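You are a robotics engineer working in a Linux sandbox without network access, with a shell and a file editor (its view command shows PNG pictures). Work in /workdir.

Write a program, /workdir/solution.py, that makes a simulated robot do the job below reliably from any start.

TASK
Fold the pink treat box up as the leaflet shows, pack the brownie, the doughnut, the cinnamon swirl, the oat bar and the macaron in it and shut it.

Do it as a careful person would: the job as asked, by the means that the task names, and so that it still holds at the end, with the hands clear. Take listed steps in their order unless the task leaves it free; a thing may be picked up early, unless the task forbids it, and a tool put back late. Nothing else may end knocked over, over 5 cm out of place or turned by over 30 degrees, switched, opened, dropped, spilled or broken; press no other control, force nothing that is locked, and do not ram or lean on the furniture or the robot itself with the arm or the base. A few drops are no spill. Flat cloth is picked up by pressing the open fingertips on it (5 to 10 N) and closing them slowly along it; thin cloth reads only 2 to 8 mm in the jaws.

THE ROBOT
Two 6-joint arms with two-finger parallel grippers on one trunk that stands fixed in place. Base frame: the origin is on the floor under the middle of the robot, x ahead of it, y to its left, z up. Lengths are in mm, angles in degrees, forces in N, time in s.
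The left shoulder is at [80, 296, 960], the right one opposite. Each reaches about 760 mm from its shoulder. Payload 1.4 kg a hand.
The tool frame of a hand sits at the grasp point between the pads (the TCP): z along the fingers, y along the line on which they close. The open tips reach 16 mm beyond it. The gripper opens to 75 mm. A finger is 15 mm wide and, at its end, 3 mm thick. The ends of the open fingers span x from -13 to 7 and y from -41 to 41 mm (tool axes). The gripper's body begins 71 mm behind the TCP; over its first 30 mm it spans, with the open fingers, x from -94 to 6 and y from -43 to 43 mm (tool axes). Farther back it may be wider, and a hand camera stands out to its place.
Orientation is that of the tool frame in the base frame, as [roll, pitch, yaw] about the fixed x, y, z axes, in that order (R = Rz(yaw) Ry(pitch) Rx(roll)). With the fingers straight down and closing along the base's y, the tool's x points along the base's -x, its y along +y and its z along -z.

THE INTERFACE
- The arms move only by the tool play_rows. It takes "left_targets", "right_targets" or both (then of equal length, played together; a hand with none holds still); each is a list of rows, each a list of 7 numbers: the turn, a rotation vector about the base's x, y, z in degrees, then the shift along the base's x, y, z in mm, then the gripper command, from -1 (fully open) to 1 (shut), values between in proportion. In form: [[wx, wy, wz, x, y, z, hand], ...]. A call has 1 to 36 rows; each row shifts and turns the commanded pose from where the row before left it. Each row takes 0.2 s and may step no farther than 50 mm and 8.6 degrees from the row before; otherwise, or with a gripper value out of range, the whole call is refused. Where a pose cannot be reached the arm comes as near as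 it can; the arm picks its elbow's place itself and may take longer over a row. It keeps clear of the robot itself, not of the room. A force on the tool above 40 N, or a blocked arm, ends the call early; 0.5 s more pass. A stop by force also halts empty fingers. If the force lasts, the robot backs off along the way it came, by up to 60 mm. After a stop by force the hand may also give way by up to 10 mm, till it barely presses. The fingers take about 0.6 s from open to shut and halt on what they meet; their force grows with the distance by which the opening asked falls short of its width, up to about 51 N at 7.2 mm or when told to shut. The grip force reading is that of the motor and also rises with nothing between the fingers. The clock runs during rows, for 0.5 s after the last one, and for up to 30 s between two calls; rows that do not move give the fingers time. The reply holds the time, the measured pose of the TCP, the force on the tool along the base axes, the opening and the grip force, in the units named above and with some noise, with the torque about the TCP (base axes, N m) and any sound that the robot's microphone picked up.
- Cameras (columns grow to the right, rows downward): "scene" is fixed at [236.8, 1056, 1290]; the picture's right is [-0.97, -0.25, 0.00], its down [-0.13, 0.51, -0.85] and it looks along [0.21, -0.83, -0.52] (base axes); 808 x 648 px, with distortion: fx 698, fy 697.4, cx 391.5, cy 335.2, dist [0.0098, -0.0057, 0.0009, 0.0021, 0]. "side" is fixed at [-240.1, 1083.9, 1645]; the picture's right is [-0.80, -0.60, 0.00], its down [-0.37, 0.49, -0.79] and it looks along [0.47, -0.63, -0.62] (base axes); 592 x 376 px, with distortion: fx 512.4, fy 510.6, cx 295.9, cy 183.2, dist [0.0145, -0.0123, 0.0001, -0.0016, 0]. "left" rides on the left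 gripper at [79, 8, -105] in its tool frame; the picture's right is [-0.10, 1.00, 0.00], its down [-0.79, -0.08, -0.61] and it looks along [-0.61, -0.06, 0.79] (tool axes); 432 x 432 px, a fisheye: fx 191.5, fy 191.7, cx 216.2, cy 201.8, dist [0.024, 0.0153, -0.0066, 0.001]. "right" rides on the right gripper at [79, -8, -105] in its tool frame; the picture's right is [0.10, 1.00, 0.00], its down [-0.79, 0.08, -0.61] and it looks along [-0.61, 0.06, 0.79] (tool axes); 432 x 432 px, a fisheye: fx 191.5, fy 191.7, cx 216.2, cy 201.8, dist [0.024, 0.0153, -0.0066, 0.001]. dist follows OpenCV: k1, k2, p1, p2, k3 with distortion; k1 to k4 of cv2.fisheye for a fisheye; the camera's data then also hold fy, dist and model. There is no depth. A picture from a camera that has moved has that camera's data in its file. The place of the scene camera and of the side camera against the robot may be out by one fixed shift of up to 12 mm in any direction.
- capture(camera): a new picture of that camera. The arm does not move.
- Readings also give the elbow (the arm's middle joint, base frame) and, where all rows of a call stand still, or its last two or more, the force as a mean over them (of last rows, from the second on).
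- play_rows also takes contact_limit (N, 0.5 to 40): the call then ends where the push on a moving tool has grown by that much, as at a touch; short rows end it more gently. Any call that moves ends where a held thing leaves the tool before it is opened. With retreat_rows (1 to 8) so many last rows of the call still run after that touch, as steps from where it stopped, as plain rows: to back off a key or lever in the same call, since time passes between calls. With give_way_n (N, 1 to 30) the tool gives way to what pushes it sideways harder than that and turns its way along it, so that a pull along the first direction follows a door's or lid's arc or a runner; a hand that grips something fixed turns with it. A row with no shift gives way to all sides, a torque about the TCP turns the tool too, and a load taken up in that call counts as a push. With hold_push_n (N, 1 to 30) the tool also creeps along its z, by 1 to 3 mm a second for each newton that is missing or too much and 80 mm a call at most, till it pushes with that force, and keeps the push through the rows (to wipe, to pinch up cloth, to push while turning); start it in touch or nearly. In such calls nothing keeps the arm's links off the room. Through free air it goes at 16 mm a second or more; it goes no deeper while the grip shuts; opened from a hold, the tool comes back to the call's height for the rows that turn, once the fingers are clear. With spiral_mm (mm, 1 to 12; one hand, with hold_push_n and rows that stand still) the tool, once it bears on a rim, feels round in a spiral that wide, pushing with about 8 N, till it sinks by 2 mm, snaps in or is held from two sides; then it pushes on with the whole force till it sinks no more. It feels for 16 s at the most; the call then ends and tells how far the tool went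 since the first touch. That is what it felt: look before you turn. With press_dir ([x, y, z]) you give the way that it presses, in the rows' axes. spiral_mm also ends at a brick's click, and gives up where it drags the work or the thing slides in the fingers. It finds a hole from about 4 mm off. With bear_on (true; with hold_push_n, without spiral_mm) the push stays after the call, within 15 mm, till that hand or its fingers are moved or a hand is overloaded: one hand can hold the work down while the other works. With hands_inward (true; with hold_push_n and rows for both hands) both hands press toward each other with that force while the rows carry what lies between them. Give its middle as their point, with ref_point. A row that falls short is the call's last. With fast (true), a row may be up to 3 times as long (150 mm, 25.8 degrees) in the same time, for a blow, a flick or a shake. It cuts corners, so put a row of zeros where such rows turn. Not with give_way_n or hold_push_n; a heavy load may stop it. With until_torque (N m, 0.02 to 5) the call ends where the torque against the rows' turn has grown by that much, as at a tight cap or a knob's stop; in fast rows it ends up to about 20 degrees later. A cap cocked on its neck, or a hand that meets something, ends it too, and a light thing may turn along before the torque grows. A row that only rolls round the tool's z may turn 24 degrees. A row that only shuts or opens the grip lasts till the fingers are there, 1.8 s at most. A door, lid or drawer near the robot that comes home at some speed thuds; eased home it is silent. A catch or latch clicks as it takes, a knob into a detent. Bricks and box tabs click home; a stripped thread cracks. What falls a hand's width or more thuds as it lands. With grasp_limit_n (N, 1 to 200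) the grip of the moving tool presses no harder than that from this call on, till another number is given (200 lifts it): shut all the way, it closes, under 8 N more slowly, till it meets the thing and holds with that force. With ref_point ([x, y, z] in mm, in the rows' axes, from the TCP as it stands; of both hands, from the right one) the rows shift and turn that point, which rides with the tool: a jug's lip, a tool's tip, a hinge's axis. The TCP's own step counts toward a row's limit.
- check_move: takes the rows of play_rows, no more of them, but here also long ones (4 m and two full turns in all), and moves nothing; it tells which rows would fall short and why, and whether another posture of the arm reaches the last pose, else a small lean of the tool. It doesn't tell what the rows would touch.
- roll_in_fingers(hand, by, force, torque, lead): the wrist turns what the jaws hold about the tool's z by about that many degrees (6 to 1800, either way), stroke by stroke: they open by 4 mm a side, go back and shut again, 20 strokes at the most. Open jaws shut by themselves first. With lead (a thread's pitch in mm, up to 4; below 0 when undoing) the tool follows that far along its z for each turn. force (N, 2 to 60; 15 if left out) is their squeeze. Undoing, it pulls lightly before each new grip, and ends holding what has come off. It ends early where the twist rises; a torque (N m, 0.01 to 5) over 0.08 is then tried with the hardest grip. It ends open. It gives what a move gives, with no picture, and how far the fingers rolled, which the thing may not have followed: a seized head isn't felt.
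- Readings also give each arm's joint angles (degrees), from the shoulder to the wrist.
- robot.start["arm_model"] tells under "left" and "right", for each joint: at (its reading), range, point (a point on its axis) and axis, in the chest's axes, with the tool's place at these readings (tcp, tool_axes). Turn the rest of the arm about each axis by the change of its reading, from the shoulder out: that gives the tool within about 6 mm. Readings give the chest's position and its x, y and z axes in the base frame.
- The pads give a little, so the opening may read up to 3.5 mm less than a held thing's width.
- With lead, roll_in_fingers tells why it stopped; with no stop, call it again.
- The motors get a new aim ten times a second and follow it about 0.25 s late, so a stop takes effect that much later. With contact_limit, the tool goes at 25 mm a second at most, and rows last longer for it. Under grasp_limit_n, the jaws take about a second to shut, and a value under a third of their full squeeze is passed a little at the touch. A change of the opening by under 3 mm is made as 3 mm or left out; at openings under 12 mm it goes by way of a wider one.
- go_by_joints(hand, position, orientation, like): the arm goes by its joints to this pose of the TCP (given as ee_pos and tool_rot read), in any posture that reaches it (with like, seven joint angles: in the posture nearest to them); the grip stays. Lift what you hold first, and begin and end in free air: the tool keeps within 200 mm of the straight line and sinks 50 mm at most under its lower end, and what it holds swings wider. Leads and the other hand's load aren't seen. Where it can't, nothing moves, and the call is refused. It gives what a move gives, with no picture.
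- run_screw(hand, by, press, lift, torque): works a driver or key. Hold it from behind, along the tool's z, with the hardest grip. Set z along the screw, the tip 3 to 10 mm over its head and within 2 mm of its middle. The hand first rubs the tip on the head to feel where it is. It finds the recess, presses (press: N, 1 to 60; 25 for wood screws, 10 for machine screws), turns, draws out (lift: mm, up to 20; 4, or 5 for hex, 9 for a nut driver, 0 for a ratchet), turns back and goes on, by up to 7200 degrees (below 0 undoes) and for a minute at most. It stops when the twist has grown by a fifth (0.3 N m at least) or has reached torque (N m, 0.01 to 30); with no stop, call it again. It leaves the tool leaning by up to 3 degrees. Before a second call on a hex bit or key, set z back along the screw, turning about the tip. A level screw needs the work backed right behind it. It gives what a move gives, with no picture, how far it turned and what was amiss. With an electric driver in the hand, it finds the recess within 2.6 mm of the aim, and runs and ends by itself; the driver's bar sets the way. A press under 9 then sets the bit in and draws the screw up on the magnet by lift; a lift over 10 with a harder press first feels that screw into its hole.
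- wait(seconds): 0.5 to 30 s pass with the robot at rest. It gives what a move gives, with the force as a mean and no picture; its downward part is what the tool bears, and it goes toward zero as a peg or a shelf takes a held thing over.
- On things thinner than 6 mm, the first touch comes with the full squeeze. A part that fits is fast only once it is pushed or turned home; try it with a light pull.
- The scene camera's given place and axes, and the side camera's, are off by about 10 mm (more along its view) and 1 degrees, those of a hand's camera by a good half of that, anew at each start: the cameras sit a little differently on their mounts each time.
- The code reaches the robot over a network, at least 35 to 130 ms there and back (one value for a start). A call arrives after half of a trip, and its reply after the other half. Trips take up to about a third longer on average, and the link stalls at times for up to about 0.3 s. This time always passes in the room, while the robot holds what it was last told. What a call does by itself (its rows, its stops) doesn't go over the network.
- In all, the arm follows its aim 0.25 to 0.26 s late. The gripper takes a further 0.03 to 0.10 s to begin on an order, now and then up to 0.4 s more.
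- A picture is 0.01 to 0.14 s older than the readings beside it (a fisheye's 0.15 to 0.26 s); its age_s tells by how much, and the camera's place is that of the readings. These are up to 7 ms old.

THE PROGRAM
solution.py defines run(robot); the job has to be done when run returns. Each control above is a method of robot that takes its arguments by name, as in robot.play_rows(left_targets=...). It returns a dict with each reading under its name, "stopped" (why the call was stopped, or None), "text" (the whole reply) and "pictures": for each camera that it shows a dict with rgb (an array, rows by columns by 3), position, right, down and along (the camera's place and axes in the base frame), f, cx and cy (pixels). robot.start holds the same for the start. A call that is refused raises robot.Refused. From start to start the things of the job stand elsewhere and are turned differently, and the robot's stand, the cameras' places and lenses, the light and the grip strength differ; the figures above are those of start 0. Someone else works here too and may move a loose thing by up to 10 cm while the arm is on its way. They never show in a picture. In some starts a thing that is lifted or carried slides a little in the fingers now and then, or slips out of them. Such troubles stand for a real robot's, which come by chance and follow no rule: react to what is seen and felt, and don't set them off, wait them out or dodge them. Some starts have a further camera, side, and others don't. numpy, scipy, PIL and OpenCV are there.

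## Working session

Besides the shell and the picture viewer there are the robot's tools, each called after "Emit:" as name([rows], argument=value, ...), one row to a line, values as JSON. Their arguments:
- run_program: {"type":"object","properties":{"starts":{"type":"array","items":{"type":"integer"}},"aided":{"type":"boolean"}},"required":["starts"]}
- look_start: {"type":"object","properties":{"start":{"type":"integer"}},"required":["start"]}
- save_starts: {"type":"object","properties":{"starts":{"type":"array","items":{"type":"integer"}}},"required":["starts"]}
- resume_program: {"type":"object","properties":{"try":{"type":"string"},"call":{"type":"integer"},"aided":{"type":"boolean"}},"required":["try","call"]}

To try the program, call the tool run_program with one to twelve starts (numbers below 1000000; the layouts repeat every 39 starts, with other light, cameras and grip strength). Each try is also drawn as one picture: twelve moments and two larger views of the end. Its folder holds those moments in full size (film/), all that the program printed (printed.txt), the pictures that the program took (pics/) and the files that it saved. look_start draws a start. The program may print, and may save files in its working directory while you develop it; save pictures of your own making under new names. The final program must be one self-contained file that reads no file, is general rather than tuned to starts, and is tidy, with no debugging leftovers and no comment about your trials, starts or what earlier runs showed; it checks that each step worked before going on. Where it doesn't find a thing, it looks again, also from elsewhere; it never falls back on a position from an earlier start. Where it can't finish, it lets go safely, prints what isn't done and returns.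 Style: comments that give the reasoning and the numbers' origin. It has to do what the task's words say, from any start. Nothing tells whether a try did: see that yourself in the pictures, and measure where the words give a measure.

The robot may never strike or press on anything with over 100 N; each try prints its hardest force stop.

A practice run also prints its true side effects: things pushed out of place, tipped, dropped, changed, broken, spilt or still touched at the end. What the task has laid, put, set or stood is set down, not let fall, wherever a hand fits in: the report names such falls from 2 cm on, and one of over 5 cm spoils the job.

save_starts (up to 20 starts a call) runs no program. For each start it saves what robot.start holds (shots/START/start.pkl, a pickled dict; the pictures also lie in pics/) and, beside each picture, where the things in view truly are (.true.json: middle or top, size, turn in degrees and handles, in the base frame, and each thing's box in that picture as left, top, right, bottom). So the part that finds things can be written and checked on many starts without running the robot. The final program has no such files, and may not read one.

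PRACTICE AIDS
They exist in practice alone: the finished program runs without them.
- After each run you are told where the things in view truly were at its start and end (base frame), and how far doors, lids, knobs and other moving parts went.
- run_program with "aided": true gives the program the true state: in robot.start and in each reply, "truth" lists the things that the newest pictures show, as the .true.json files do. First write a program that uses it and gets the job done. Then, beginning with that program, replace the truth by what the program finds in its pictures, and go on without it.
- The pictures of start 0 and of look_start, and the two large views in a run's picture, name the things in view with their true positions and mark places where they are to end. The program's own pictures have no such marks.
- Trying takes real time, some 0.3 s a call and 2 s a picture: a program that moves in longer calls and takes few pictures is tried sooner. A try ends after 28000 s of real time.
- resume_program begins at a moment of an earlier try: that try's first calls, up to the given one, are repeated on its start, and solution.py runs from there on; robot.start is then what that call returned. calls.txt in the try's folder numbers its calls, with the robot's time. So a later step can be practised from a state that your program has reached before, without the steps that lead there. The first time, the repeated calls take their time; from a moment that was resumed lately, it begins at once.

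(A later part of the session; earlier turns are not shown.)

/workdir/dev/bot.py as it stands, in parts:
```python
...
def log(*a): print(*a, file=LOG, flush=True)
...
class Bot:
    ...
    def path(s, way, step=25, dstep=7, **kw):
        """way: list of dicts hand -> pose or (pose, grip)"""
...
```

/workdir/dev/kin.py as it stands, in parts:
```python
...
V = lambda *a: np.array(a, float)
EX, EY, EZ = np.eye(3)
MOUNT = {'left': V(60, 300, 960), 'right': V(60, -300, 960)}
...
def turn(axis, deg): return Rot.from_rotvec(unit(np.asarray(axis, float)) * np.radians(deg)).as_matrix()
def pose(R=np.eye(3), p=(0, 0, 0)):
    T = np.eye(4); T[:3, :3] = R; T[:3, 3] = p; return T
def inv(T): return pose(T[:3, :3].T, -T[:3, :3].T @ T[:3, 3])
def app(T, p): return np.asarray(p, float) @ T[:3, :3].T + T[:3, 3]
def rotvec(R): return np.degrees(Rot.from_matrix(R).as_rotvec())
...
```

View /workdir/out/a.png

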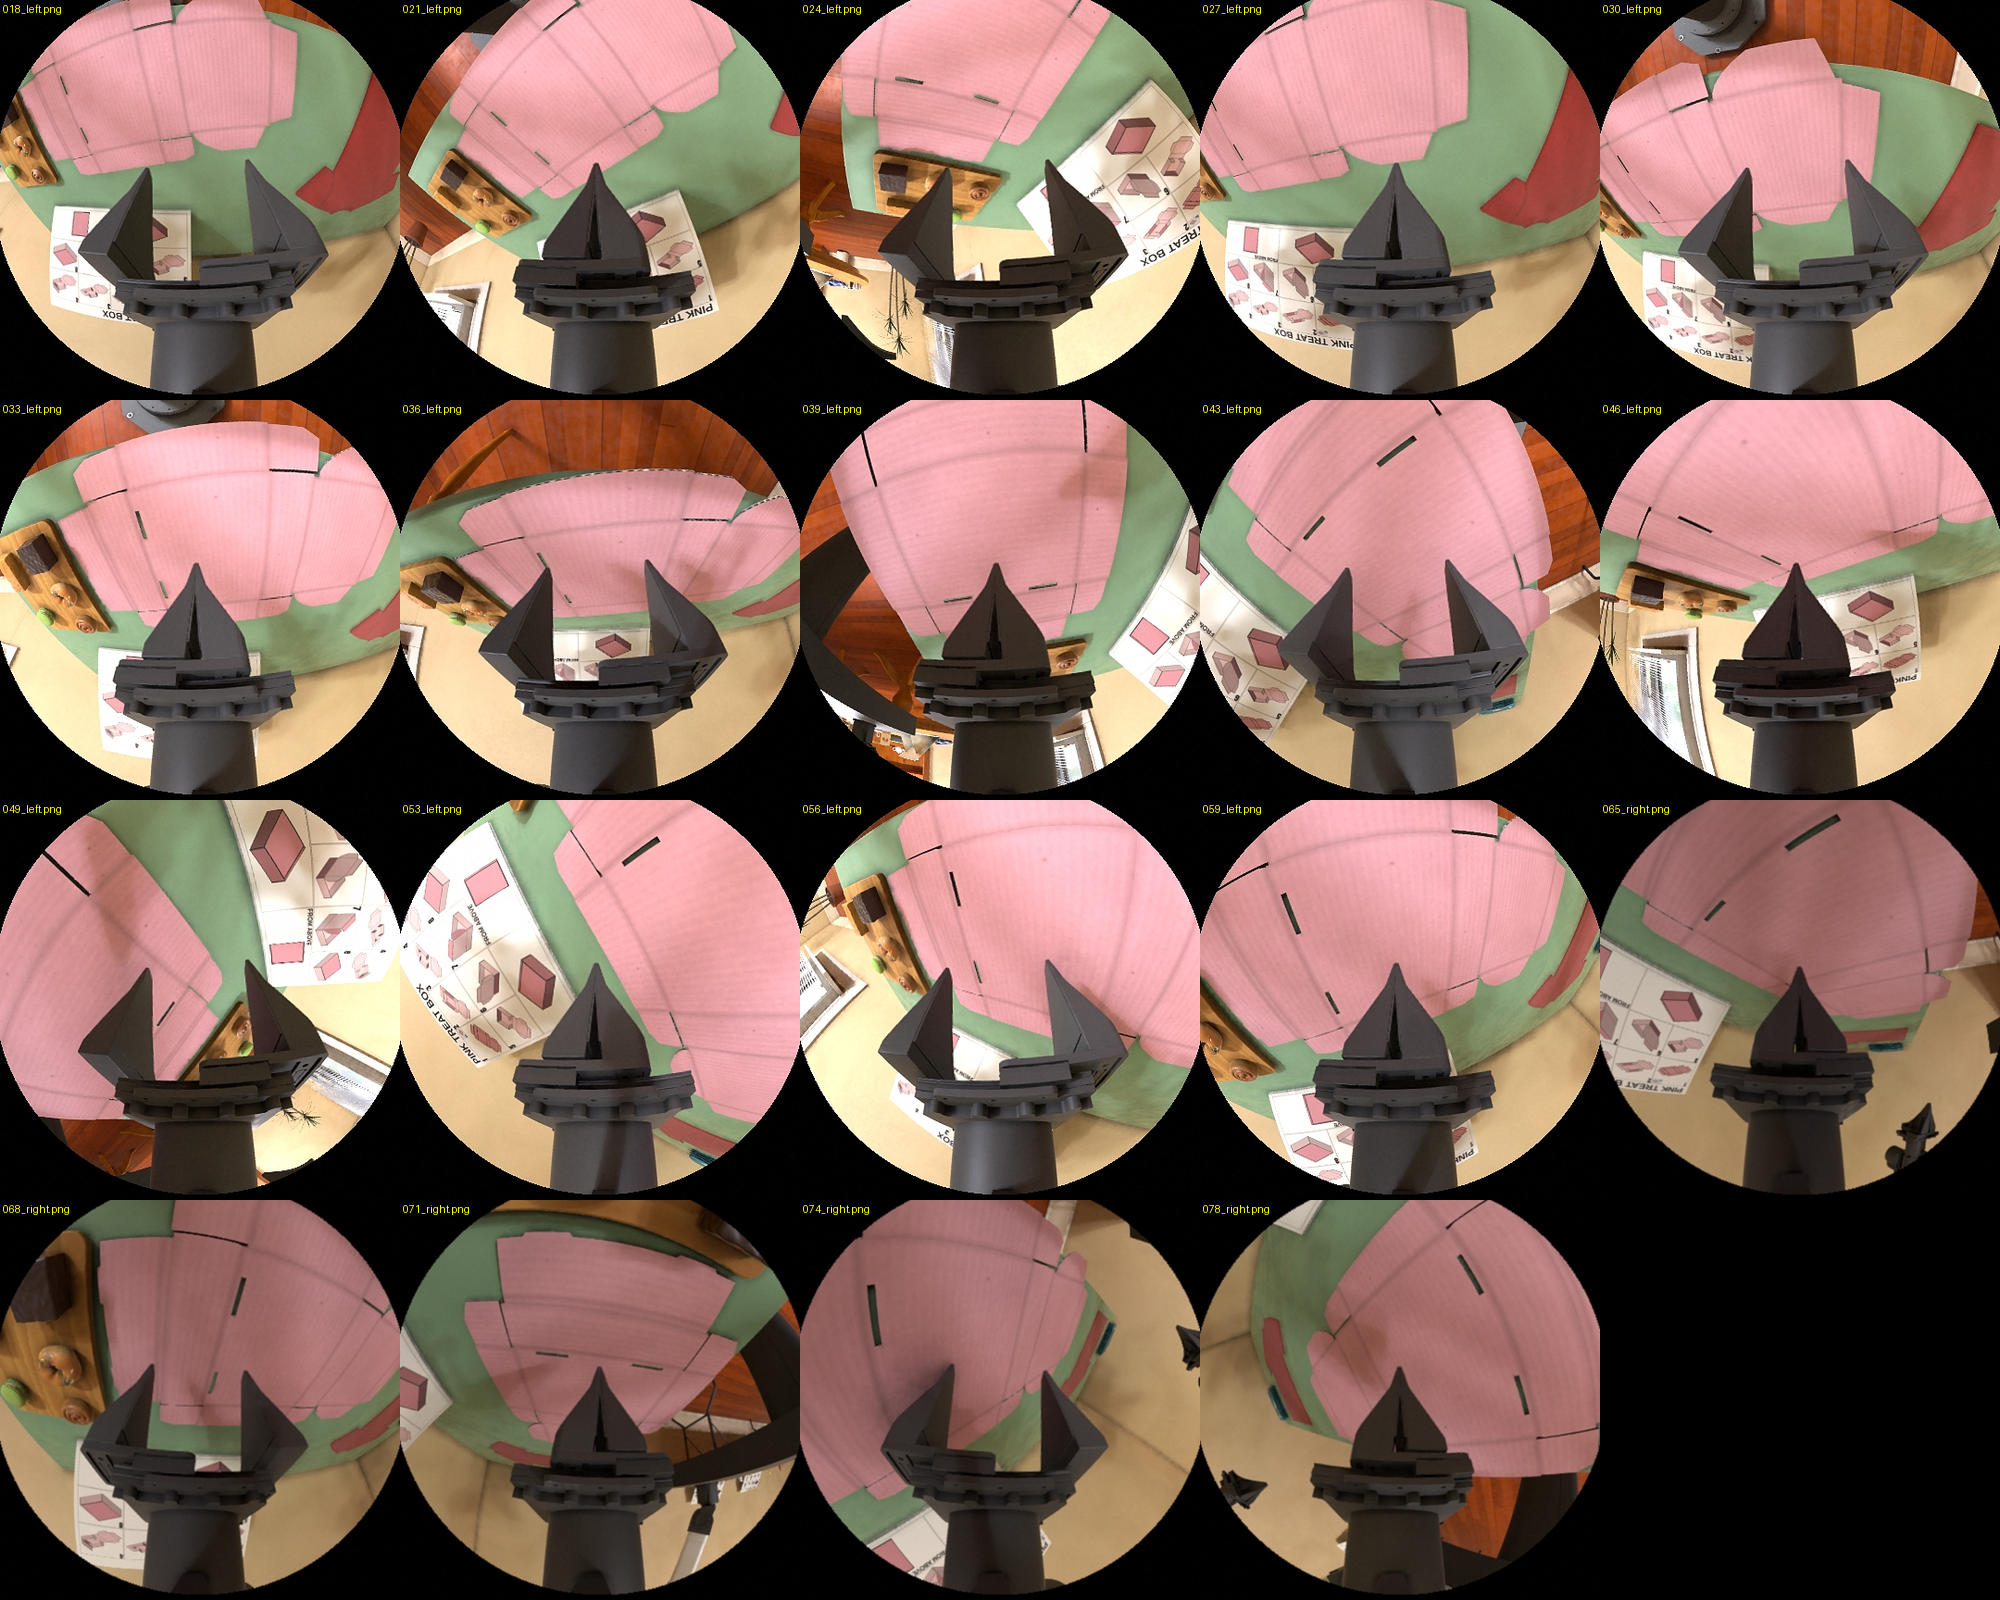

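```bash
cd /workdir && cat > dev/cam.py <<'E'
from kin import *
import cv2
def cam_pose(p):
    R = np.c_[p['right'], p['down'], p['along']]
    u, _, vt = np.linalg.svd(R)
    return pose(u @ vt, p['position'])
def project(p, P):
    """camera-frame points -> pixels"""
    P = np.asarray(P, float); x, y, z = P[..., 0], P[..., 1], P[..., 2]; k = p['dist']
    if p['model'] == 'fisheye':
        r = np.hypot(x, y) + 1e-9; t = np.arctan2(r, z); t2 = t * t
        s = t * (1 + t2 * (k[0] + t2 * (k[1] + t2 * (k[2] + t2 * k[3])))) / r
        a, b = x * s, y * s
    else:
        z = np.maximum(z, 1); x, y = x / z, y / z; r2 = np.minimum(x * x + y * y, 2)
        s = 1 + r2 * (k[0] + r2 * (k[1] + r2 * k[4]))
        a = x * s + 2 * k[2] * x * y + k[3] * (r2 + 2 * x * x); b = y * s + k[2] * (r2 + 2 * y * y) + 2 * k[3] * x * y
    return np.stack([p['cx'] + p['f'] * a, p['cy'] + p['fy'] * b], -1)
def rays(p, uv):
    uv = np.asarray(uv, float).reshape(-1, 1, 2); K = np.array([[p['f'], 0, p['cx']], [0, p['fy'], p['cy']], [0, 0, 1]])
    n = (cv2.fisheye.undistortPoints if p['model'] == 'fisheye' else cv2.undistortPoints)(uv, K, np.asarray(p['dist'], float))[:, 0]
    d = np.c_[n, np.ones(len(n))]; return d / np.linalg.norm(d, axis=1, keepdims=True)
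def rectify(p, CB, x0, x1, y0, y1, z, s=1.):
    """CB: frame -> camera. picture: x to the right, y up"""
    X, Y = np.meshgrid(np.arange(x0, x1, 1 / s), np.arange(y1, y0, -1 / s))
    uv = project(p, app(CB, np.stack([X, Y, X * 0 + z], -1))).astype(np.float32)
    return cv2.remap(p['rgb'], uv[..., 0], uv[..., 1], cv2.INTER_CUBIC)
def true_box(p):
    b = p['truth']['pink treat box']; return pose(turn(EZ, b['yaw']), V(b['centre'][0], b['centre'][1], 740))
def save(f, im): cv2.imwrite(f, np.ascontiguousarray(im[..., ::-1]) if im.ndim == 3 else im)
E
cat > /tmp/a.py <<'E'
import sys; sys.path.insert(0,'/workdir/dev')
from cam import *
import pickle
P=pickle.load(open('/workdir/runs/004_start21/pics.pkl','rb'))
ims=[]
for i in [0,2,12]:
    p=P[i]; im=rectify(p,inv(cam_pose(p))@true_box(p),-170,170,-210,345,3,2)
    for x in(-96.5,96.5,-150,150): cv2.line(im,(int((x+170)*2),0),(int((x+170)*2),1200),(0,0,255),1)
    for y in(-79,79,280): cv2.line(im,(0,int((345-y)*2)),(700,int((345-y)*2)),(0,0,255),1)
    ims.append(im)
save('/workdir/out/a.png',np.hstack(ims))
E
python3 /tmp/a.py
```

```text
(no output)
```

View /workdir/out/a.png

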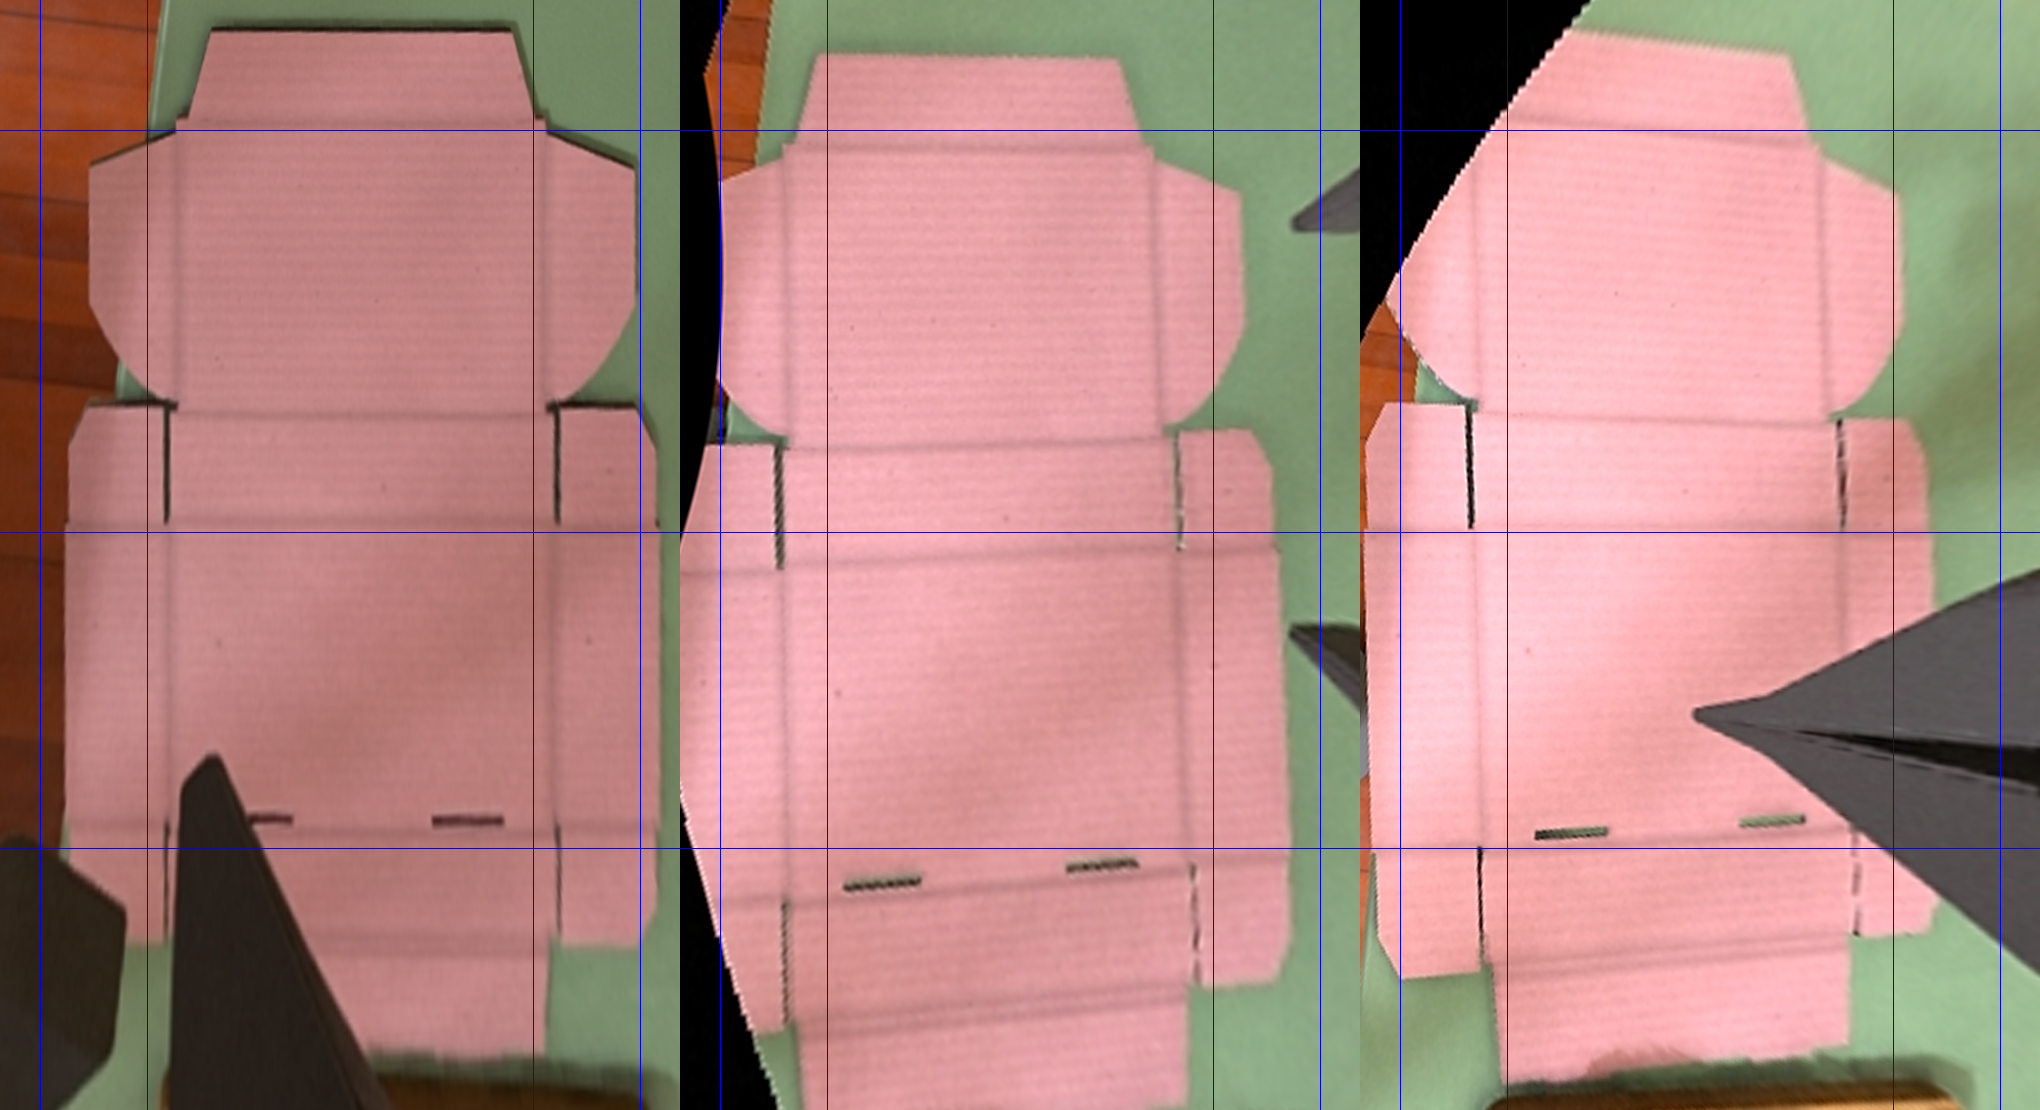

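```bash
cd /workdir && ls . dev runs
```

```text
.:
dev
out
pics
runs
shots
solution.py
start0
tools

dev:
__pycache__
bot.py
cam.py
kin.py

runs:
003_start1
004_start21
```

```bash
cd /workdir
cat > dev/model.py <<'E'
from cam import *
from scipy.ndimage import map_coordinates, gaussian_filter1d
def mirror(poly): return [(-x, y) for x, y in poly[::-1]]
def flip(poly): return [(x, -y) for x, y in poly[::-1]]
def sym(half): return half + mirror(half)
SIDE = [(96.5, -75.7), (150, -75.7), (150, 75.7), (96.5, 75.7)]
EAR = [(99.5, 75.7), (148.5, 75.7), (148.5, 117.5), (139, 136), (99.5, 136)]
WING = [(92.3, 138), (103.5, 141), (114.6, 150.5), (125.8, 166.5), (137, 189), (137, 256.5), (92.3, 274)]
# name: parent, hinge point, hinge axis, outline (ccw)
PANELS = {
 'B': (None, None, None, sym([(96.5, -79), (96.5, 79)])),
 'RS': ('B', (96.5, 0), -EY, SIDE), 'LS': ('B', (-96.5, 0), EY, mirror(SIDE)),
 'RBE': ('RS', (0, 75.7), EX, EAR), 'LBE': ('LS', (0, 75.7), EX, mirror(EAR)),
 'RFE': ('RS', (0, -75.7), -EX, flip(EAR)), 'LFE': ('LS', (0, -75.7), -EX, flip(mirror(EAR))),
 'FW': ('B', (0, -79), -EX, sym([(97.5, -132.3), (97.5, -79)])),
 'WT': ('FW', (0, -132.3), -EX, sym([(93, -139), (93, -132.3)])),
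 'IW': ('WT', (0, -139), -EX, sym([(36, -190.5), (38, -193), (68, -193), (70, -190.5), (93, -190.5), (93, -139)])),
 'BW': ('B', (0, 79), EX, sym([(97.5, 79), (97.5, 132.2)])),
 'LID': ('BW', (0, 132.2), EX, sym([(92.3, 132.2), (92.3, 280)])),
 'RW': ('LID', (92.3, 0), -EY, WING), 'LW': ('LID', (-92.3, 0), EY, mirror(WING)),
 'FL': ('LID', (0, 280), EX, sym([(87, 280), (75, 324)])),
}
SLOT = [(35, -74.5), (35, -70.3), (71, -70.3), (71, -74.5)]
def frames(ang):
    F = {'B': np.eye(4)}
    for n, (par, h, ax, _) in PANELS.items():
        if par:
            R = turn(ax, ang.get(n, 0)); c = V(*h, 1.5)
            F[n] = F[par] @ pose(R, c - R @ c)
    return F
def samples(step=4.):
    out = {}
    for n, (_, _, _, poly) in PANELS.items():
        P, N = [], []
        for pl in [poly] + ([SLOT, mirror(SLOT)] if n == 'B' else []):
            pl = np.array(pl, float)
            for a, b in zip(pl, np.roll(pl, -1, 0)):
                L = np.linalg.norm(b - a); k = int(round(L / step))
                for t in (np.arange(k) + .5) / max(k, 1):
                    P.append(a + t * (b - a)); N.append(V(b[1] - a[1], a[0] - b[0]) / L)
        out[n] = (np.c_[P, np.full(len(P), 1.5)], np.c_[N, np.zeros(len(P))])
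    return out
SAMPLES = samples()
def inside(poly, x, y, grow=0):
    pl = np.array(poly, float); pl = pl[np.sort(cv2.convexHull(pl.astype(np.float32), returnPoints=False)[:, 0])]
    e = np.roll(pl, -1, 0) - pl; e /= np.linalg.norm(e, axis=1, keepdims=True)
    return ((x[:, None] - pl[:, 0]) * e[:, 1] - (y[:, None] - pl[:, 1]) * e[:, 0] < grow).all(1)
def hits(F, eye, P, own):
    """distance from the eye, along the rays to P, of the first other panel"""
    best = np.full(len(P), np.inf); D = P - eye; D /= np.linalg.norm(D, axis=1, keepdims=True)
    for i, n in enumerate(PANELS):
        Ti = inv(F[n]); e = app(Ti, eye); d = D @ Ti[:3, :3].T
        t = ((3 if e[2] > 1.5 else 0) - e[2]) / np.where(np.abs(d[:, 2]) < 1e-9, 1e-9, d[:, 2])
        ok = (t > 0) & (own != i) & inside(PANELS[n][3], e[0] + t * d[:, 0], e[1] + t * d[:, 1])
        best = np.where(ok, np.minimum(best, t), best)
    return best
def visible_edges(ang, eye):
    """own panel index, point and outward normal in flat coordinates, and whether card lies behind"""
    F = frames(ang); own, P, N, W, Wn = [], [], [], [], []
    for i, n in enumerate(PANELS):
        p, nr = SAMPLES[n]; e = app(inv(F[n]), eye)
        p = p + V(0, 0, 1.5 if e[2] > 1.5 else -1.5)
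        ok = np.abs(e[2] - 1.5) > .12 * np.linalg.norm(p - e, axis=1)
        p, nr = p[ok], nr[ok]
        own.append(np.full(len(p), i)); P.append(p); N.append(nr); W.append(app(F[n], p)); Wn.append(nr @ F[n][:3, :3].T)
    own, P, N, W, Wn = map(np.concatenate, (own, P, N, W, Wn))
    dist = np.linalg.norm(W - eye, axis=1)
    seen = hits(F, eye, W - 1.5 * Wn, own) > dist - 2
    behind = hits(F, eye, W + 1.2 * Wn, own) - dist
    return own[seen], P[seen], N[seen], behind[seen]
def place(ang, own, P):
    F = frames(ang); M = np.array([F[n] for n in PANELS])[own]
    return np.einsum('nij,nj->ni', M[:, :3, :3], P) + M[:, :3, 3]
def pinkness(p):
    if 'pink' not in p:
        im = cv2.GaussianBlur(p['rgb'].astype(np.float32), (0, 0), .7) + 2
        u, v, l = np.log(im[..., 0] / im[..., 1]), np.log(im[..., 2] / im[..., 1]), im[..., 0]
        m = (u > .25) & (u < .65) & (np.abs(v) < .18) & (l > 90)
        u0, v0, l0 = (np.median(a[m]) for a in (u, v, l)) if m.sum() > 50 else (.42, 0, 160)
        sg = lambda x: 1 / (1 + np.exp(np.clip(-x, -30, 30)))
        p['pink'] = (sg((u - u0 + .2) / .04) * sg((u0 + .38 - u) / .06) * sg((v - v0 + .2) / .04) * sg((np.log(l / l0) + .85) / .1)).astype(np.float32)
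        p['soft'] = im / l0
    return p['pink']
def sample(im, uv): return cv2.remap(im, uv[..., 0].astype(np.float32), uv[..., 1].astype(np.float32), cv2.INTER_LINEAR)
def usable(p):
    if 'ok' not in p:
        h, w = p['rgb'].shape[:2]; m = np.zeros((h, w), np.float32); m[4:-4, 4:-4] = 1
        if p['model'] == 'fisheye':
            y, x = np.mgrid[:h, :w]; m[np.hypot(x - p['cx'], y - p['cy']) > 217] = 0
            g = p['r'][p['cam'] + '_finger_gap'] / 2; CT = inv(cam_pose(p)) @ p['meas'][p['cam']]
            k = np.zeros((h, w), np.uint8)
            for s in (-1, 1):
                pts = [(7, s * g, 16), (7, s * (g + 4), 16), (7, s * g, -60), (7, s * (g + 24), -50), (7, s * (g + 24), -70),(-90,s*g,-70)]
                cv2.fillConvexPoly(k, cv2.convexHull(project(p, app(CT, pts)).astype(np.int32)), 1)
            k[290:, 120:340] = 1
            m[cv2.dilate(k, np.ones((19, 19))) > 0] = 0
        p['ok'] = m
    return p['ok']
def match(p, CB, ang, reach):
    own, P, N, behind = visible_edges(ang, inv(CB)[:3, 3])
    k = np.isinf(behind); own, P, N = own[k], P[k], N[k]
    f = lambda Q: project(p, app(CB, place(ang, own, Q)))
    uv = f(P); t = f(P + np.cross(EZ, N) * .5) - uv; n = np.c_[t[:, 1], -t[:, 0]]
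    n *= (np.sign(((f(P + N * .5) - uv) * n).sum(1)) / (np.linalg.norm(n, axis=1) + 1e-9))[:, None]
    k = (sample(usable(p), uv[None])[0] > .99) & (app(CB, place(ang, own, P))[:, 2] > 5)
    own, P, uv, n = own[k], P[k], uv[k], n[k]
    if len(P) == 0: return own, P, uv, n, np.zeros(0)
    s = np.arange(-reach - 3, reach + 3.01, .5); line = uv[:, None] + s[None, :, None] * n[:, None]
    pk = sample(pinkness(p), line); col = sample(p['soft'], line)
    col = np.concatenate([col * .5, 1.5 * (col[..., :1] - col[..., 1:2])], -1)
    g = np.linalg.norm(col[:, 7:-5] - col[:, 5:-7], axis=2); s = s[6:-6]
    drop = np.clip(np.minimum(pk[:, :-12], pk[:, 2:-10]) - np.minimum(pk[:, 9:-3], pk[:, 11:-1]), 0, 1)
    j = (np.sqrt(g) * drop * np.exp(-.5 * (s / reach) ** 2)).argmax(1); r = np.arange(len(j)); good = drop[r, j]
    for _ in range(3):
        j = np.clip(j, 1, len(s) - 2); j = j + np.stack([g[r, j - 1], g[r, j], g[r, j + 1]]).argmax(0) - 1
    j = np.clip(j, 1, len(s) - 2); a, b, c = g[r, j - 1], g[r, j], g[r, j + 1]
    off = s[j] + .5 * np.clip(.5 * (a - c) / np.minimum(a - 2 * b + c, -1e-6), -1, 1)
    return own, P, uv + off[:, None] * n, n, (good > .3) * 1.
def twist(x): return pose(Rot.from_rotvec(np.radians(x[:3])).as_matrix(), x[3:6])
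def fit_camera(p, CB, ang, reaches=(25, 18, 12, 8, 5, 3, 3)):
    x = np.zeros(6); sig = V(4, 4, 4, 15, 15, 15)
    for reach in reaches:
        own, P, tg, n, w0 = match(p, twist(x) @ CB, ang, reach); W = app(CB, place(ang, own, P))
        res = lambda x: ((project(p, app(twist(x), W)) - tg) * n).sum(1)
        for it in range(5):
            r = res(x); J = np.stack([(res(x + 1e-2 * e) - r) / 1e-2 for e in np.eye(6)], 1)
            sc = max(.5, reach / (2 + it)); w = w0 / (1 + (r / sc) ** 2) ** 2 / sc ** 2
            x = x - np.linalg.solve(J.T @ (J * w[:, None]) + np.diag(sig ** -2.), J.T @ (w * r) + x / sig ** 2)
    r = res(x)
    return twist(x) @ CB, (own, P, tg, n, w0, r)
def draw(p, CB, ang, z=2, m=None):
    im = cv2.resize(p['rgb'], None, fx=z, fy=z, interpolation=cv2.INTER_CUBIC)
    own, P, N, behind = visible_edges(ang, inv(CB)[:3, 3]); W = app(CB, place(ang, own, P))
    for (u, v), b, w in zip(project(p, W), behind, W):
        if w[2] > 0 and abs(u) < 3000 and abs(v) < 3000: cv2.circle(im, (int(((u + .5) * z - .5) * 16), int(((v + .5) * z - .5) * 16)), 14, (0, 0, 255) if np.isinf(b) else (0, 255, 255), -1, cv2.LINE_AA, 4)
    return im
E
cat > /tmp/a.py <<'E'
import sys; sys.path.insert(0,'/workdir/dev')
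from model import *
import pickle,time
P=pickle.load(open('/workdir/runs/004_start21/pics.pkl','rb'))
ims=[]; acc=0; wt=0
for i,p in enumerate(P):
    if p['cam'] not in MOUNT and i>1: continue
    B=true_box(p); t=time.time()
    CB,m=fit_camera(p,inv(cam_pose(p))@B,{})
    C=B@inv(CB); C0=cam_pose(p); r=m[5][m[4]>0]
    s=f"{i} {p['cam']} n{len(r)}/{len(m[5])} med{np.median(abs(r)):.2f} rot{rotvec(C[:3,:3]@C0[:3,:3].T)} d{C[:3,3]-C0[:3,3]}"
    if p['cam'] in MOUNT:
        T=C@inv(C0)@p['meas'][p['cam']]; s+=f" tcp{T[:3,3]-p['meas'][p['cam']][:3,3]}"
        im=rectify(p,CB,-160,160,-200,330,3,3).astype(float); q=dict(p,rgb=usable(p)); w=rectify(q,CB,-160,160,-200,330,3,3)
        X,Y=np.meshgrid(np.arange(-160,160,1/3),np.arange(330,-200,-1/3)); e=inv(CB)[:3,3]
        w=np.clip(w,0,1)*(e[2]/((X-e[0])**2+(Y-e[1])**2+e[2]**2)*200)**6
        acc=acc+im*w[...,None]; wt=wt+w
    print(s,round(time.time()-t,2))
im=(acc/(wt[...,None]+1e-12)).astype(np.uint8)
for n,(_,_,_,pl) in list(PANELS.items())+[(0,(0,0,0,SLOT)),(0,(0,0,0,mirror(SLOT)))]:
    for x,y in pl: cv2.circle(im,(int(round((x+160)*3)),int(round((330-y)*3))),2,(0,0,255),-1)
save('/workdir/out/a.png',np.rot90(im))
E
python3 /tmp/a.py
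```

```text
0 scene n449/584 med0.40 rot[-0.1  0.  -0. ] d[-10.2  -3.1   1.1] 0.11
1 side n452/584 med0.24 rot[-0.1  0.6  0.3] d[ 2.4 -3.8 -8.5] 0.08
2 left n344/440 med0.24 rot[ 2.2 -4.2 -1.4] d[-2.2  0.3 -8.8] tcp[ 5.4  2.1 -2.5] 0.41
4 left n349/431 med0.31 rot[ 1.1 -4.6 -1.5] d[-0.3 -4.7 -5. ] tcp[ 6.8 -4.6  0.1] 0.32
6 left n229/294 med0.25 rot[ 0.2 -4.3 -0.7] d[  0.5 -11.3   2.5] tcp[  5.5 -11.7   7. ] 0.24
8 left n257/312 med0.23 rot[ 2.7 -4.1 -1.4] d[-3.2 -0.1 -9.1] tcp[ 4.2  2.6 -3. ] 0.24
10 left n274/351 med0.31 rot[ 2.5 -3.9 -1.5] d[-1.6  2.1 -9.1] tcp[ 5.5  4.4 -3.4] 0.23
12 left n387/446 med0.29 rot[ 1.  -5.1 -1.5] d[-3.3 -2.8 -9.2] tcp[ 5.7 -3.3 -1.7] 0.24
14 left n305/360 med0.18 rot[ 0.6 -5.1 -0.7] d[ 1.  -3.4 -5.3] tcp[ 7.  -4.1  4.8] 0.23
16 left n237/298 med0.20 rot[-0.  -4.6 -1.4] d[ -2.7 -15.    1.5] tcp[  3.6 -15.2   2. ] 0.24
18 left n279/340 med0.24 rot[ 2.  -4.3 -1.6] d[-9.7 -1.3 -7.5] tcp[-0.1  1.1 -1.8] 0.3
20 left n246/289 med0.17 rot[ 0.9 -4.9  0.1] d[ 3.2 -6.5  0.2] tcp[ 7.3 -5.5  8.7] 0.24
22 left n175/199 med0.17 rot[ 0.6 -4.1  0.1] d[-10.8 -14.3  13.3] tcp[ -4.6 -13.3  14.4] 0.23
24 left n134/171 med0.21 rot[ 2.4 -4.1  0.9] d[-4.9 -3.6 -5.3] tcp[-0.6  1.   3.8] 0.23
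26 left n218/245 med0.20 rot[ 1.9 -4.7 -0.2] d[ 0.7 -3.  -9.8] tcp[ 7.3 -0.6 -4.1] 0.23
28 left n301/361 med0.17 rot[ 0.6 -5.  -2.1] d[-2.  -1.4 -9.5] tcp[ 7.9 -3.4 -2.1] 0.24
30 right n289/325 med0.21 rot[-2.3 -1.4  2.9] d[ 3.6 -6.4  2.3] tcp[-0.3 -5.1 -0.1] 0.24
32 right n266/342 med0.15 rot[-1.3 -0.8  3.5] d[-0.2 -6.   1.6] tcp[-1.  -2.7  2. ] 0.25
34 right n310/417 med0.20 rot[-1.6 -1.2  3.4] d[ 7.  -0.3  4.1] tcp[ 2.1 -3.8  0.6] 0.29
36 right n275/331 med0.21 rot[-0.7 -2.9  2.3] d[-1.3 -7.1 -6.3] tcp[-2.1 -5.1 -4.1] 0.25
38 right n252/299 med0.16 rot[-3.4 -2.1  2.3] d[0.1 2.  6.6] tcp[-0.6 -4.2  0.2] 0.25
```

View /workdir/out/a.png

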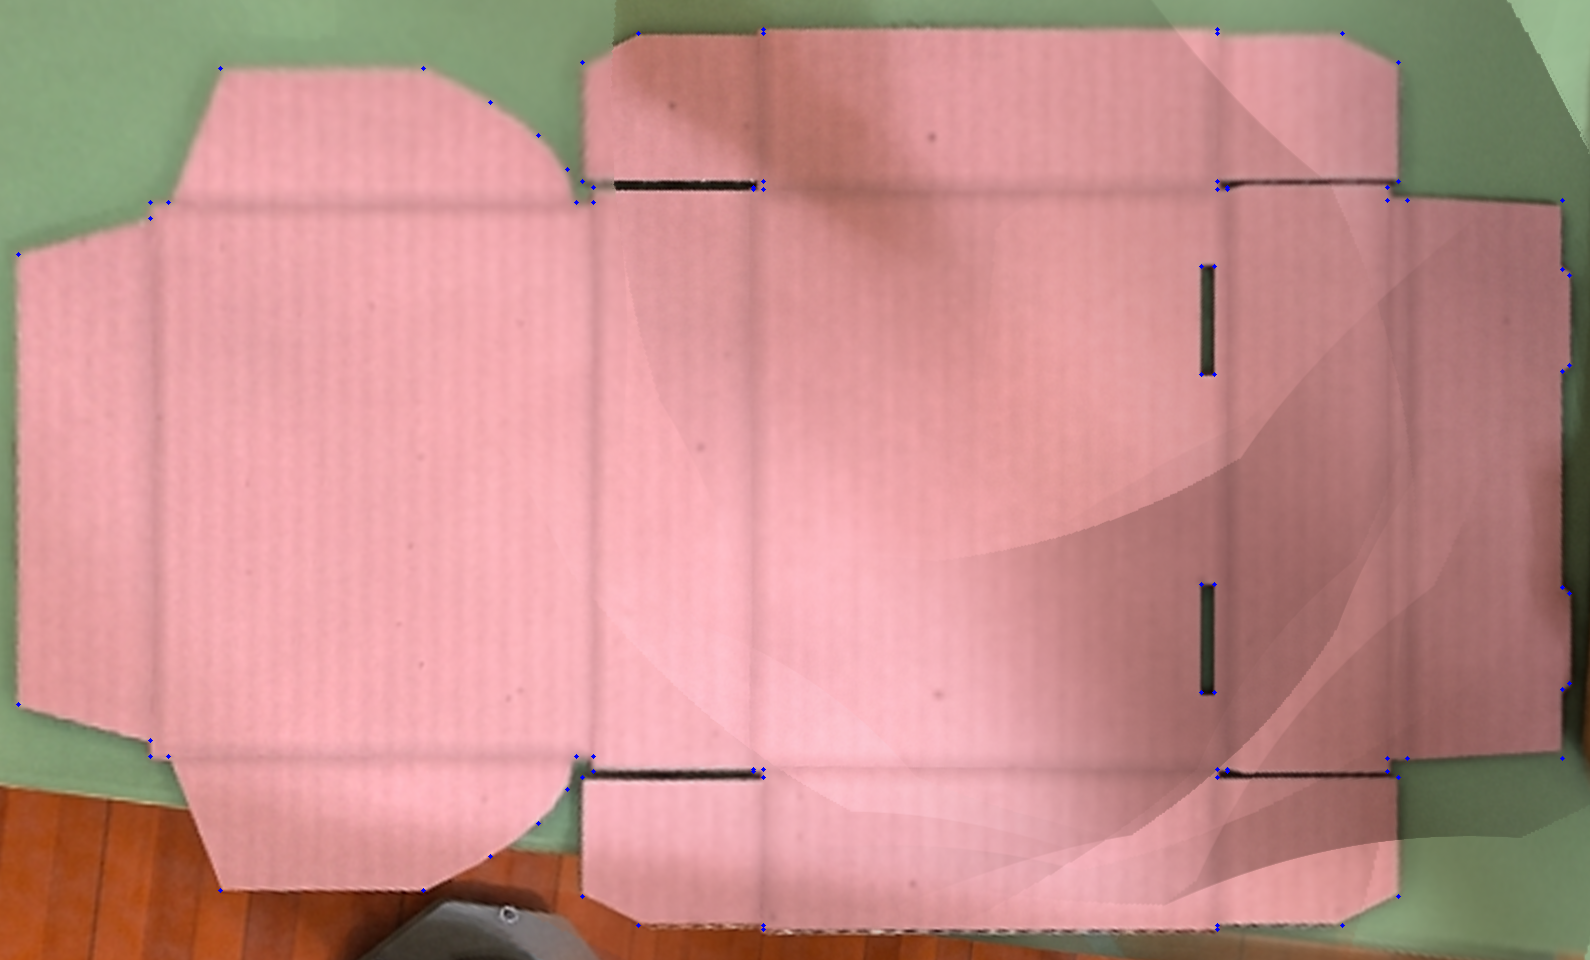

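```bash
cd /workdir && python3 - <<'E'
import re
s=open('dev/model.py').read()
s=s.replace("(93, -190.5), (93, -139)","(90.5, -190.5), (93, -139)").replace("(92.3, 274)]","(92.3, 272.3)]").replace("[(97.5, 79), (97.5, 132.2)]","[(96.5, 79), (96.5, 132.2)]").replace("[(97.5, -132.3), (97.5, -79)]","[(98, -132.3), (98, -79)]").replace("92.3","92")
open('dev/model.py','w').write(s)
E
cat > /tmp/b.py <<'E'
import sys; sys.path.insert(0,'/workdir/dev')
from model import *
import pickle,time
from scipy.optimize import least_squares
P=pickle.load(open('/workdir/runs/004_start21/pics.pkl','rb'))
def grav(h,q):
    def U(q):
        T,(s,el,j4,w)=fk(h,q)
        return 9.81e-3*(1.3*(s+el)[2]/2+.9*(el+j4)[2]/2+.45*j4[2]+.35*w[2]+.6*(w+60*T[:3,2])[2])
    return np.array([-(U(q+.01*e)-U(q))/np.radians(.01) for e in np.eye(6)])
for h in MOUNT:
    D=[]
    for p in P:
        if p['cam']!=h: continue
        B=true_box(p); CB,m=fit_camera(p,inv(cam_pose(p))@B,{})
        q=ik(h,p['meas'][h])[0]
        D.append((q,B@inv(CB),inv(p['meas'][h])@cam_pose(p),grav(h,q)))
    print(np.array([d[3] for d in D]).round(2).tolist())
    for sag in (0,1):
        def res(x):
            o=[]
            for q,C,M,g in D:
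                Cp=twist(x[18:24])@fk(h,q+x[:6]+sag*x[12:18]*g)[0]@pose(p=x[9:12])@M@twist(np.r_[x[6:9],0,0,0])
                o+=[*(rotvec(C[:3,:3]@Cp[:3,:3].T)/.3),*(C[:3,3]-Cp[:3,3])]
            return np.r_[o,x[:6]/3,x[6:9]/.5,x[9:12]/5,x[12:18]/1,x[18:21]/V(.01,.01,.3),x[21:]/V(.5,.5,.01)]
        r=least_squares(res,np.zeros(24)); np.set_printoptions(precision=2)
        print(h,sag,r.x); e=r.fun[:-24].reshape(-1,6)*V(.3,.3,.3,1,1,1); print(e if sag else '', np.sqrt((e**2).mean(0)))
E
python3 /tmp/b.py; python3 - <<'E'
import cv2,numpy as np
o=[]
for h in ['left','right']:
    a=np.array([cv2.imread(f'/workdir/shots/{s}/pics/000_{h}.png') for s in range(40)]).astype(float)
    o.append(a.mean(0)[130:,40:400])
o+=[cv2.imread(f'/workdir/shots/{s}/pics/000_{h}.png')[130:,40:400] for s,h in [(21,'left'),(21,'right'),(3,'left'),(7,'right')]]
im=np.vstack([np.hstack(o[:3]),np.hstack(o[3:])]); im=(255*(im/255)**.7).astype(np.uint8)
cv2.imwrite('/workdir/out/a.png',cv2.resize(im,None,fx=1.7,fy=1.7,interpolation=cv2.INTER_CUBIC))
E
```

```text
[[-0.0, 9.47, 4.57, 0.01, 0.0, -0.0], [-0.0, 10.3, 4.56, 0.01, 0.0, -0.0], [-0.0, 10.39, 4.84, 0.27, 0.0, -0.0], [-0.0, 9.93, 4.56, 0.0, -0.0, -0.0], [-0.0, 7.33, 4.04, -0.0, -0.0, -0.0], [-0.0, 9.11, 4.31, 0.0, 0.0, -0.0], [-0.0, 6.58, 3.74, 0.25, -0.08, -0.0], [-0.0, 9.73, 4.21, 0.01, -0.0, -0.0], [-0.0, 9.14, 4.05, -0.01, -0.0, -0.0], [-0.0, 7.62, 4.02, 0.52, -0.01, -0.0], [-0.0, 8.37, 3.78, 0.67, -0.01, -0.0], [-0.0, 8.54, 3.81, 0.66, 0.03, -0.0], [-0.0, 9.1, 4.03, 0.2, 0.16, -0.0], [-0.0, 11.09, 4.28, -0.21, -0.09, -0.0]]
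left 0 [-3.05 -0.84  0.73 -3.32  2.99  0.28 -0.64 -0.06 -0.1  -4.89  2.55  4.03 -0.   -0.    0.   -0.   -0.   -0.    0.01 -0.01  1.69 -1.12 -1.29 -0.  ]
 [0.38 0.18 0.19 1.69 0.88 1.18]
left 1 [-3.04 -0.61 -0.14 -3.39  2.98  0.28 -0.65 -0.04 -0.09 -4.97  2.64  3.92 -0.   -0.03  0.23  0.2   0.29 -0.    0.01 -0.01  1.66 -1.12 -1.31 -0.  ]
[[-0.49 -0.09  0.11 -2.14  0.69 -0.62]
 [-0.22  0.2   0.05 -0.17  0.2   0.88]
 [ 0.19 -0.12  0.34 -0.15 -1.44  1.6 ]
 [-0.51 -0.37  0.1  -4.22 -0.08 -1.86]
 [-0.63 -0.01  0.03 -1.22 -0.35 -0.5 ]
 [-0.12  0.16 -0.15  0.93 -0.87  1.05]
 [ 0.42  0.03  0.08  1.26 -1.62  0.54]
 [-0.29 -0.11 -0.09  0.1  -0.76 -0.07]
 [ 0.02  0.36 -0.15 -0.27 -0.81 -0.14]
 [ 0.49 -0.18  0.32  1.12 -0.96  0.34]
 [ 0.3  -0.38  0.03 -1.7  -0.37  1.2 ]
 [ 0.57 -0.12  0.03 -1.29 -0.49 -2.78]
 [-0.03 -0.01  0.39  2.    1.54  0.11]
 [-0.11  0.06  0.13  1.28  0.08 -1.43]] [0.37 0.2  0.18 1.65 0.89 1.2 ]
[[-0.0, 11.25, 4.89, 0.52, -0.01, -0.0], [-0.0, 11.38, 4.68, 0.18, -0.01, -0.0], [-0.0, 10.92, 4.6, 0.19, -0.1, -0.0], [-0.0, 11.62, 4.66, 0.44, -0.21, -0.0], [-0.0, 9.77, 4.22, 0.66, 0.0, -0.0]]
right 0 [ 0.23  0.7  -0.52  0.51 -1.34 -3.5   0.02  0.41  0.17  0.91  0.5  -5.45 -0.   -0.   -0.    0.    0.    0.   -0.   -0.    0.1   0.03  0.1   0.  ]
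 [0.2  0.12 0.17 0.57 0.55 0.55]
right 1 [ 0.29  1.13  0.39  0.36 -1.33 -3.49  0.09  0.37  0.15  1.17  0.15 -5.32 -0.   -0.04 -0.22  0.48 -0.15  0.   -0.   -0.    0.04  0.    0.09  0.  ]
[[-0.07  0.05 -0.06  0.68 -0.1  -0.1 ]
 [ 0.11 -0.14 -0.17  0.25  0.96  0.77]
 [-0.03  0.15 -0.2  -0.26  0.12 -0.8 ]
 [-0.08 -0.17  0.14 -0.63 -0.69 -0.02]
 [-0.26 -0.14  0.13 -0.03  0.06  0.31]] [0.13 0.14 0.15 0.44 0.54 0.52]
```

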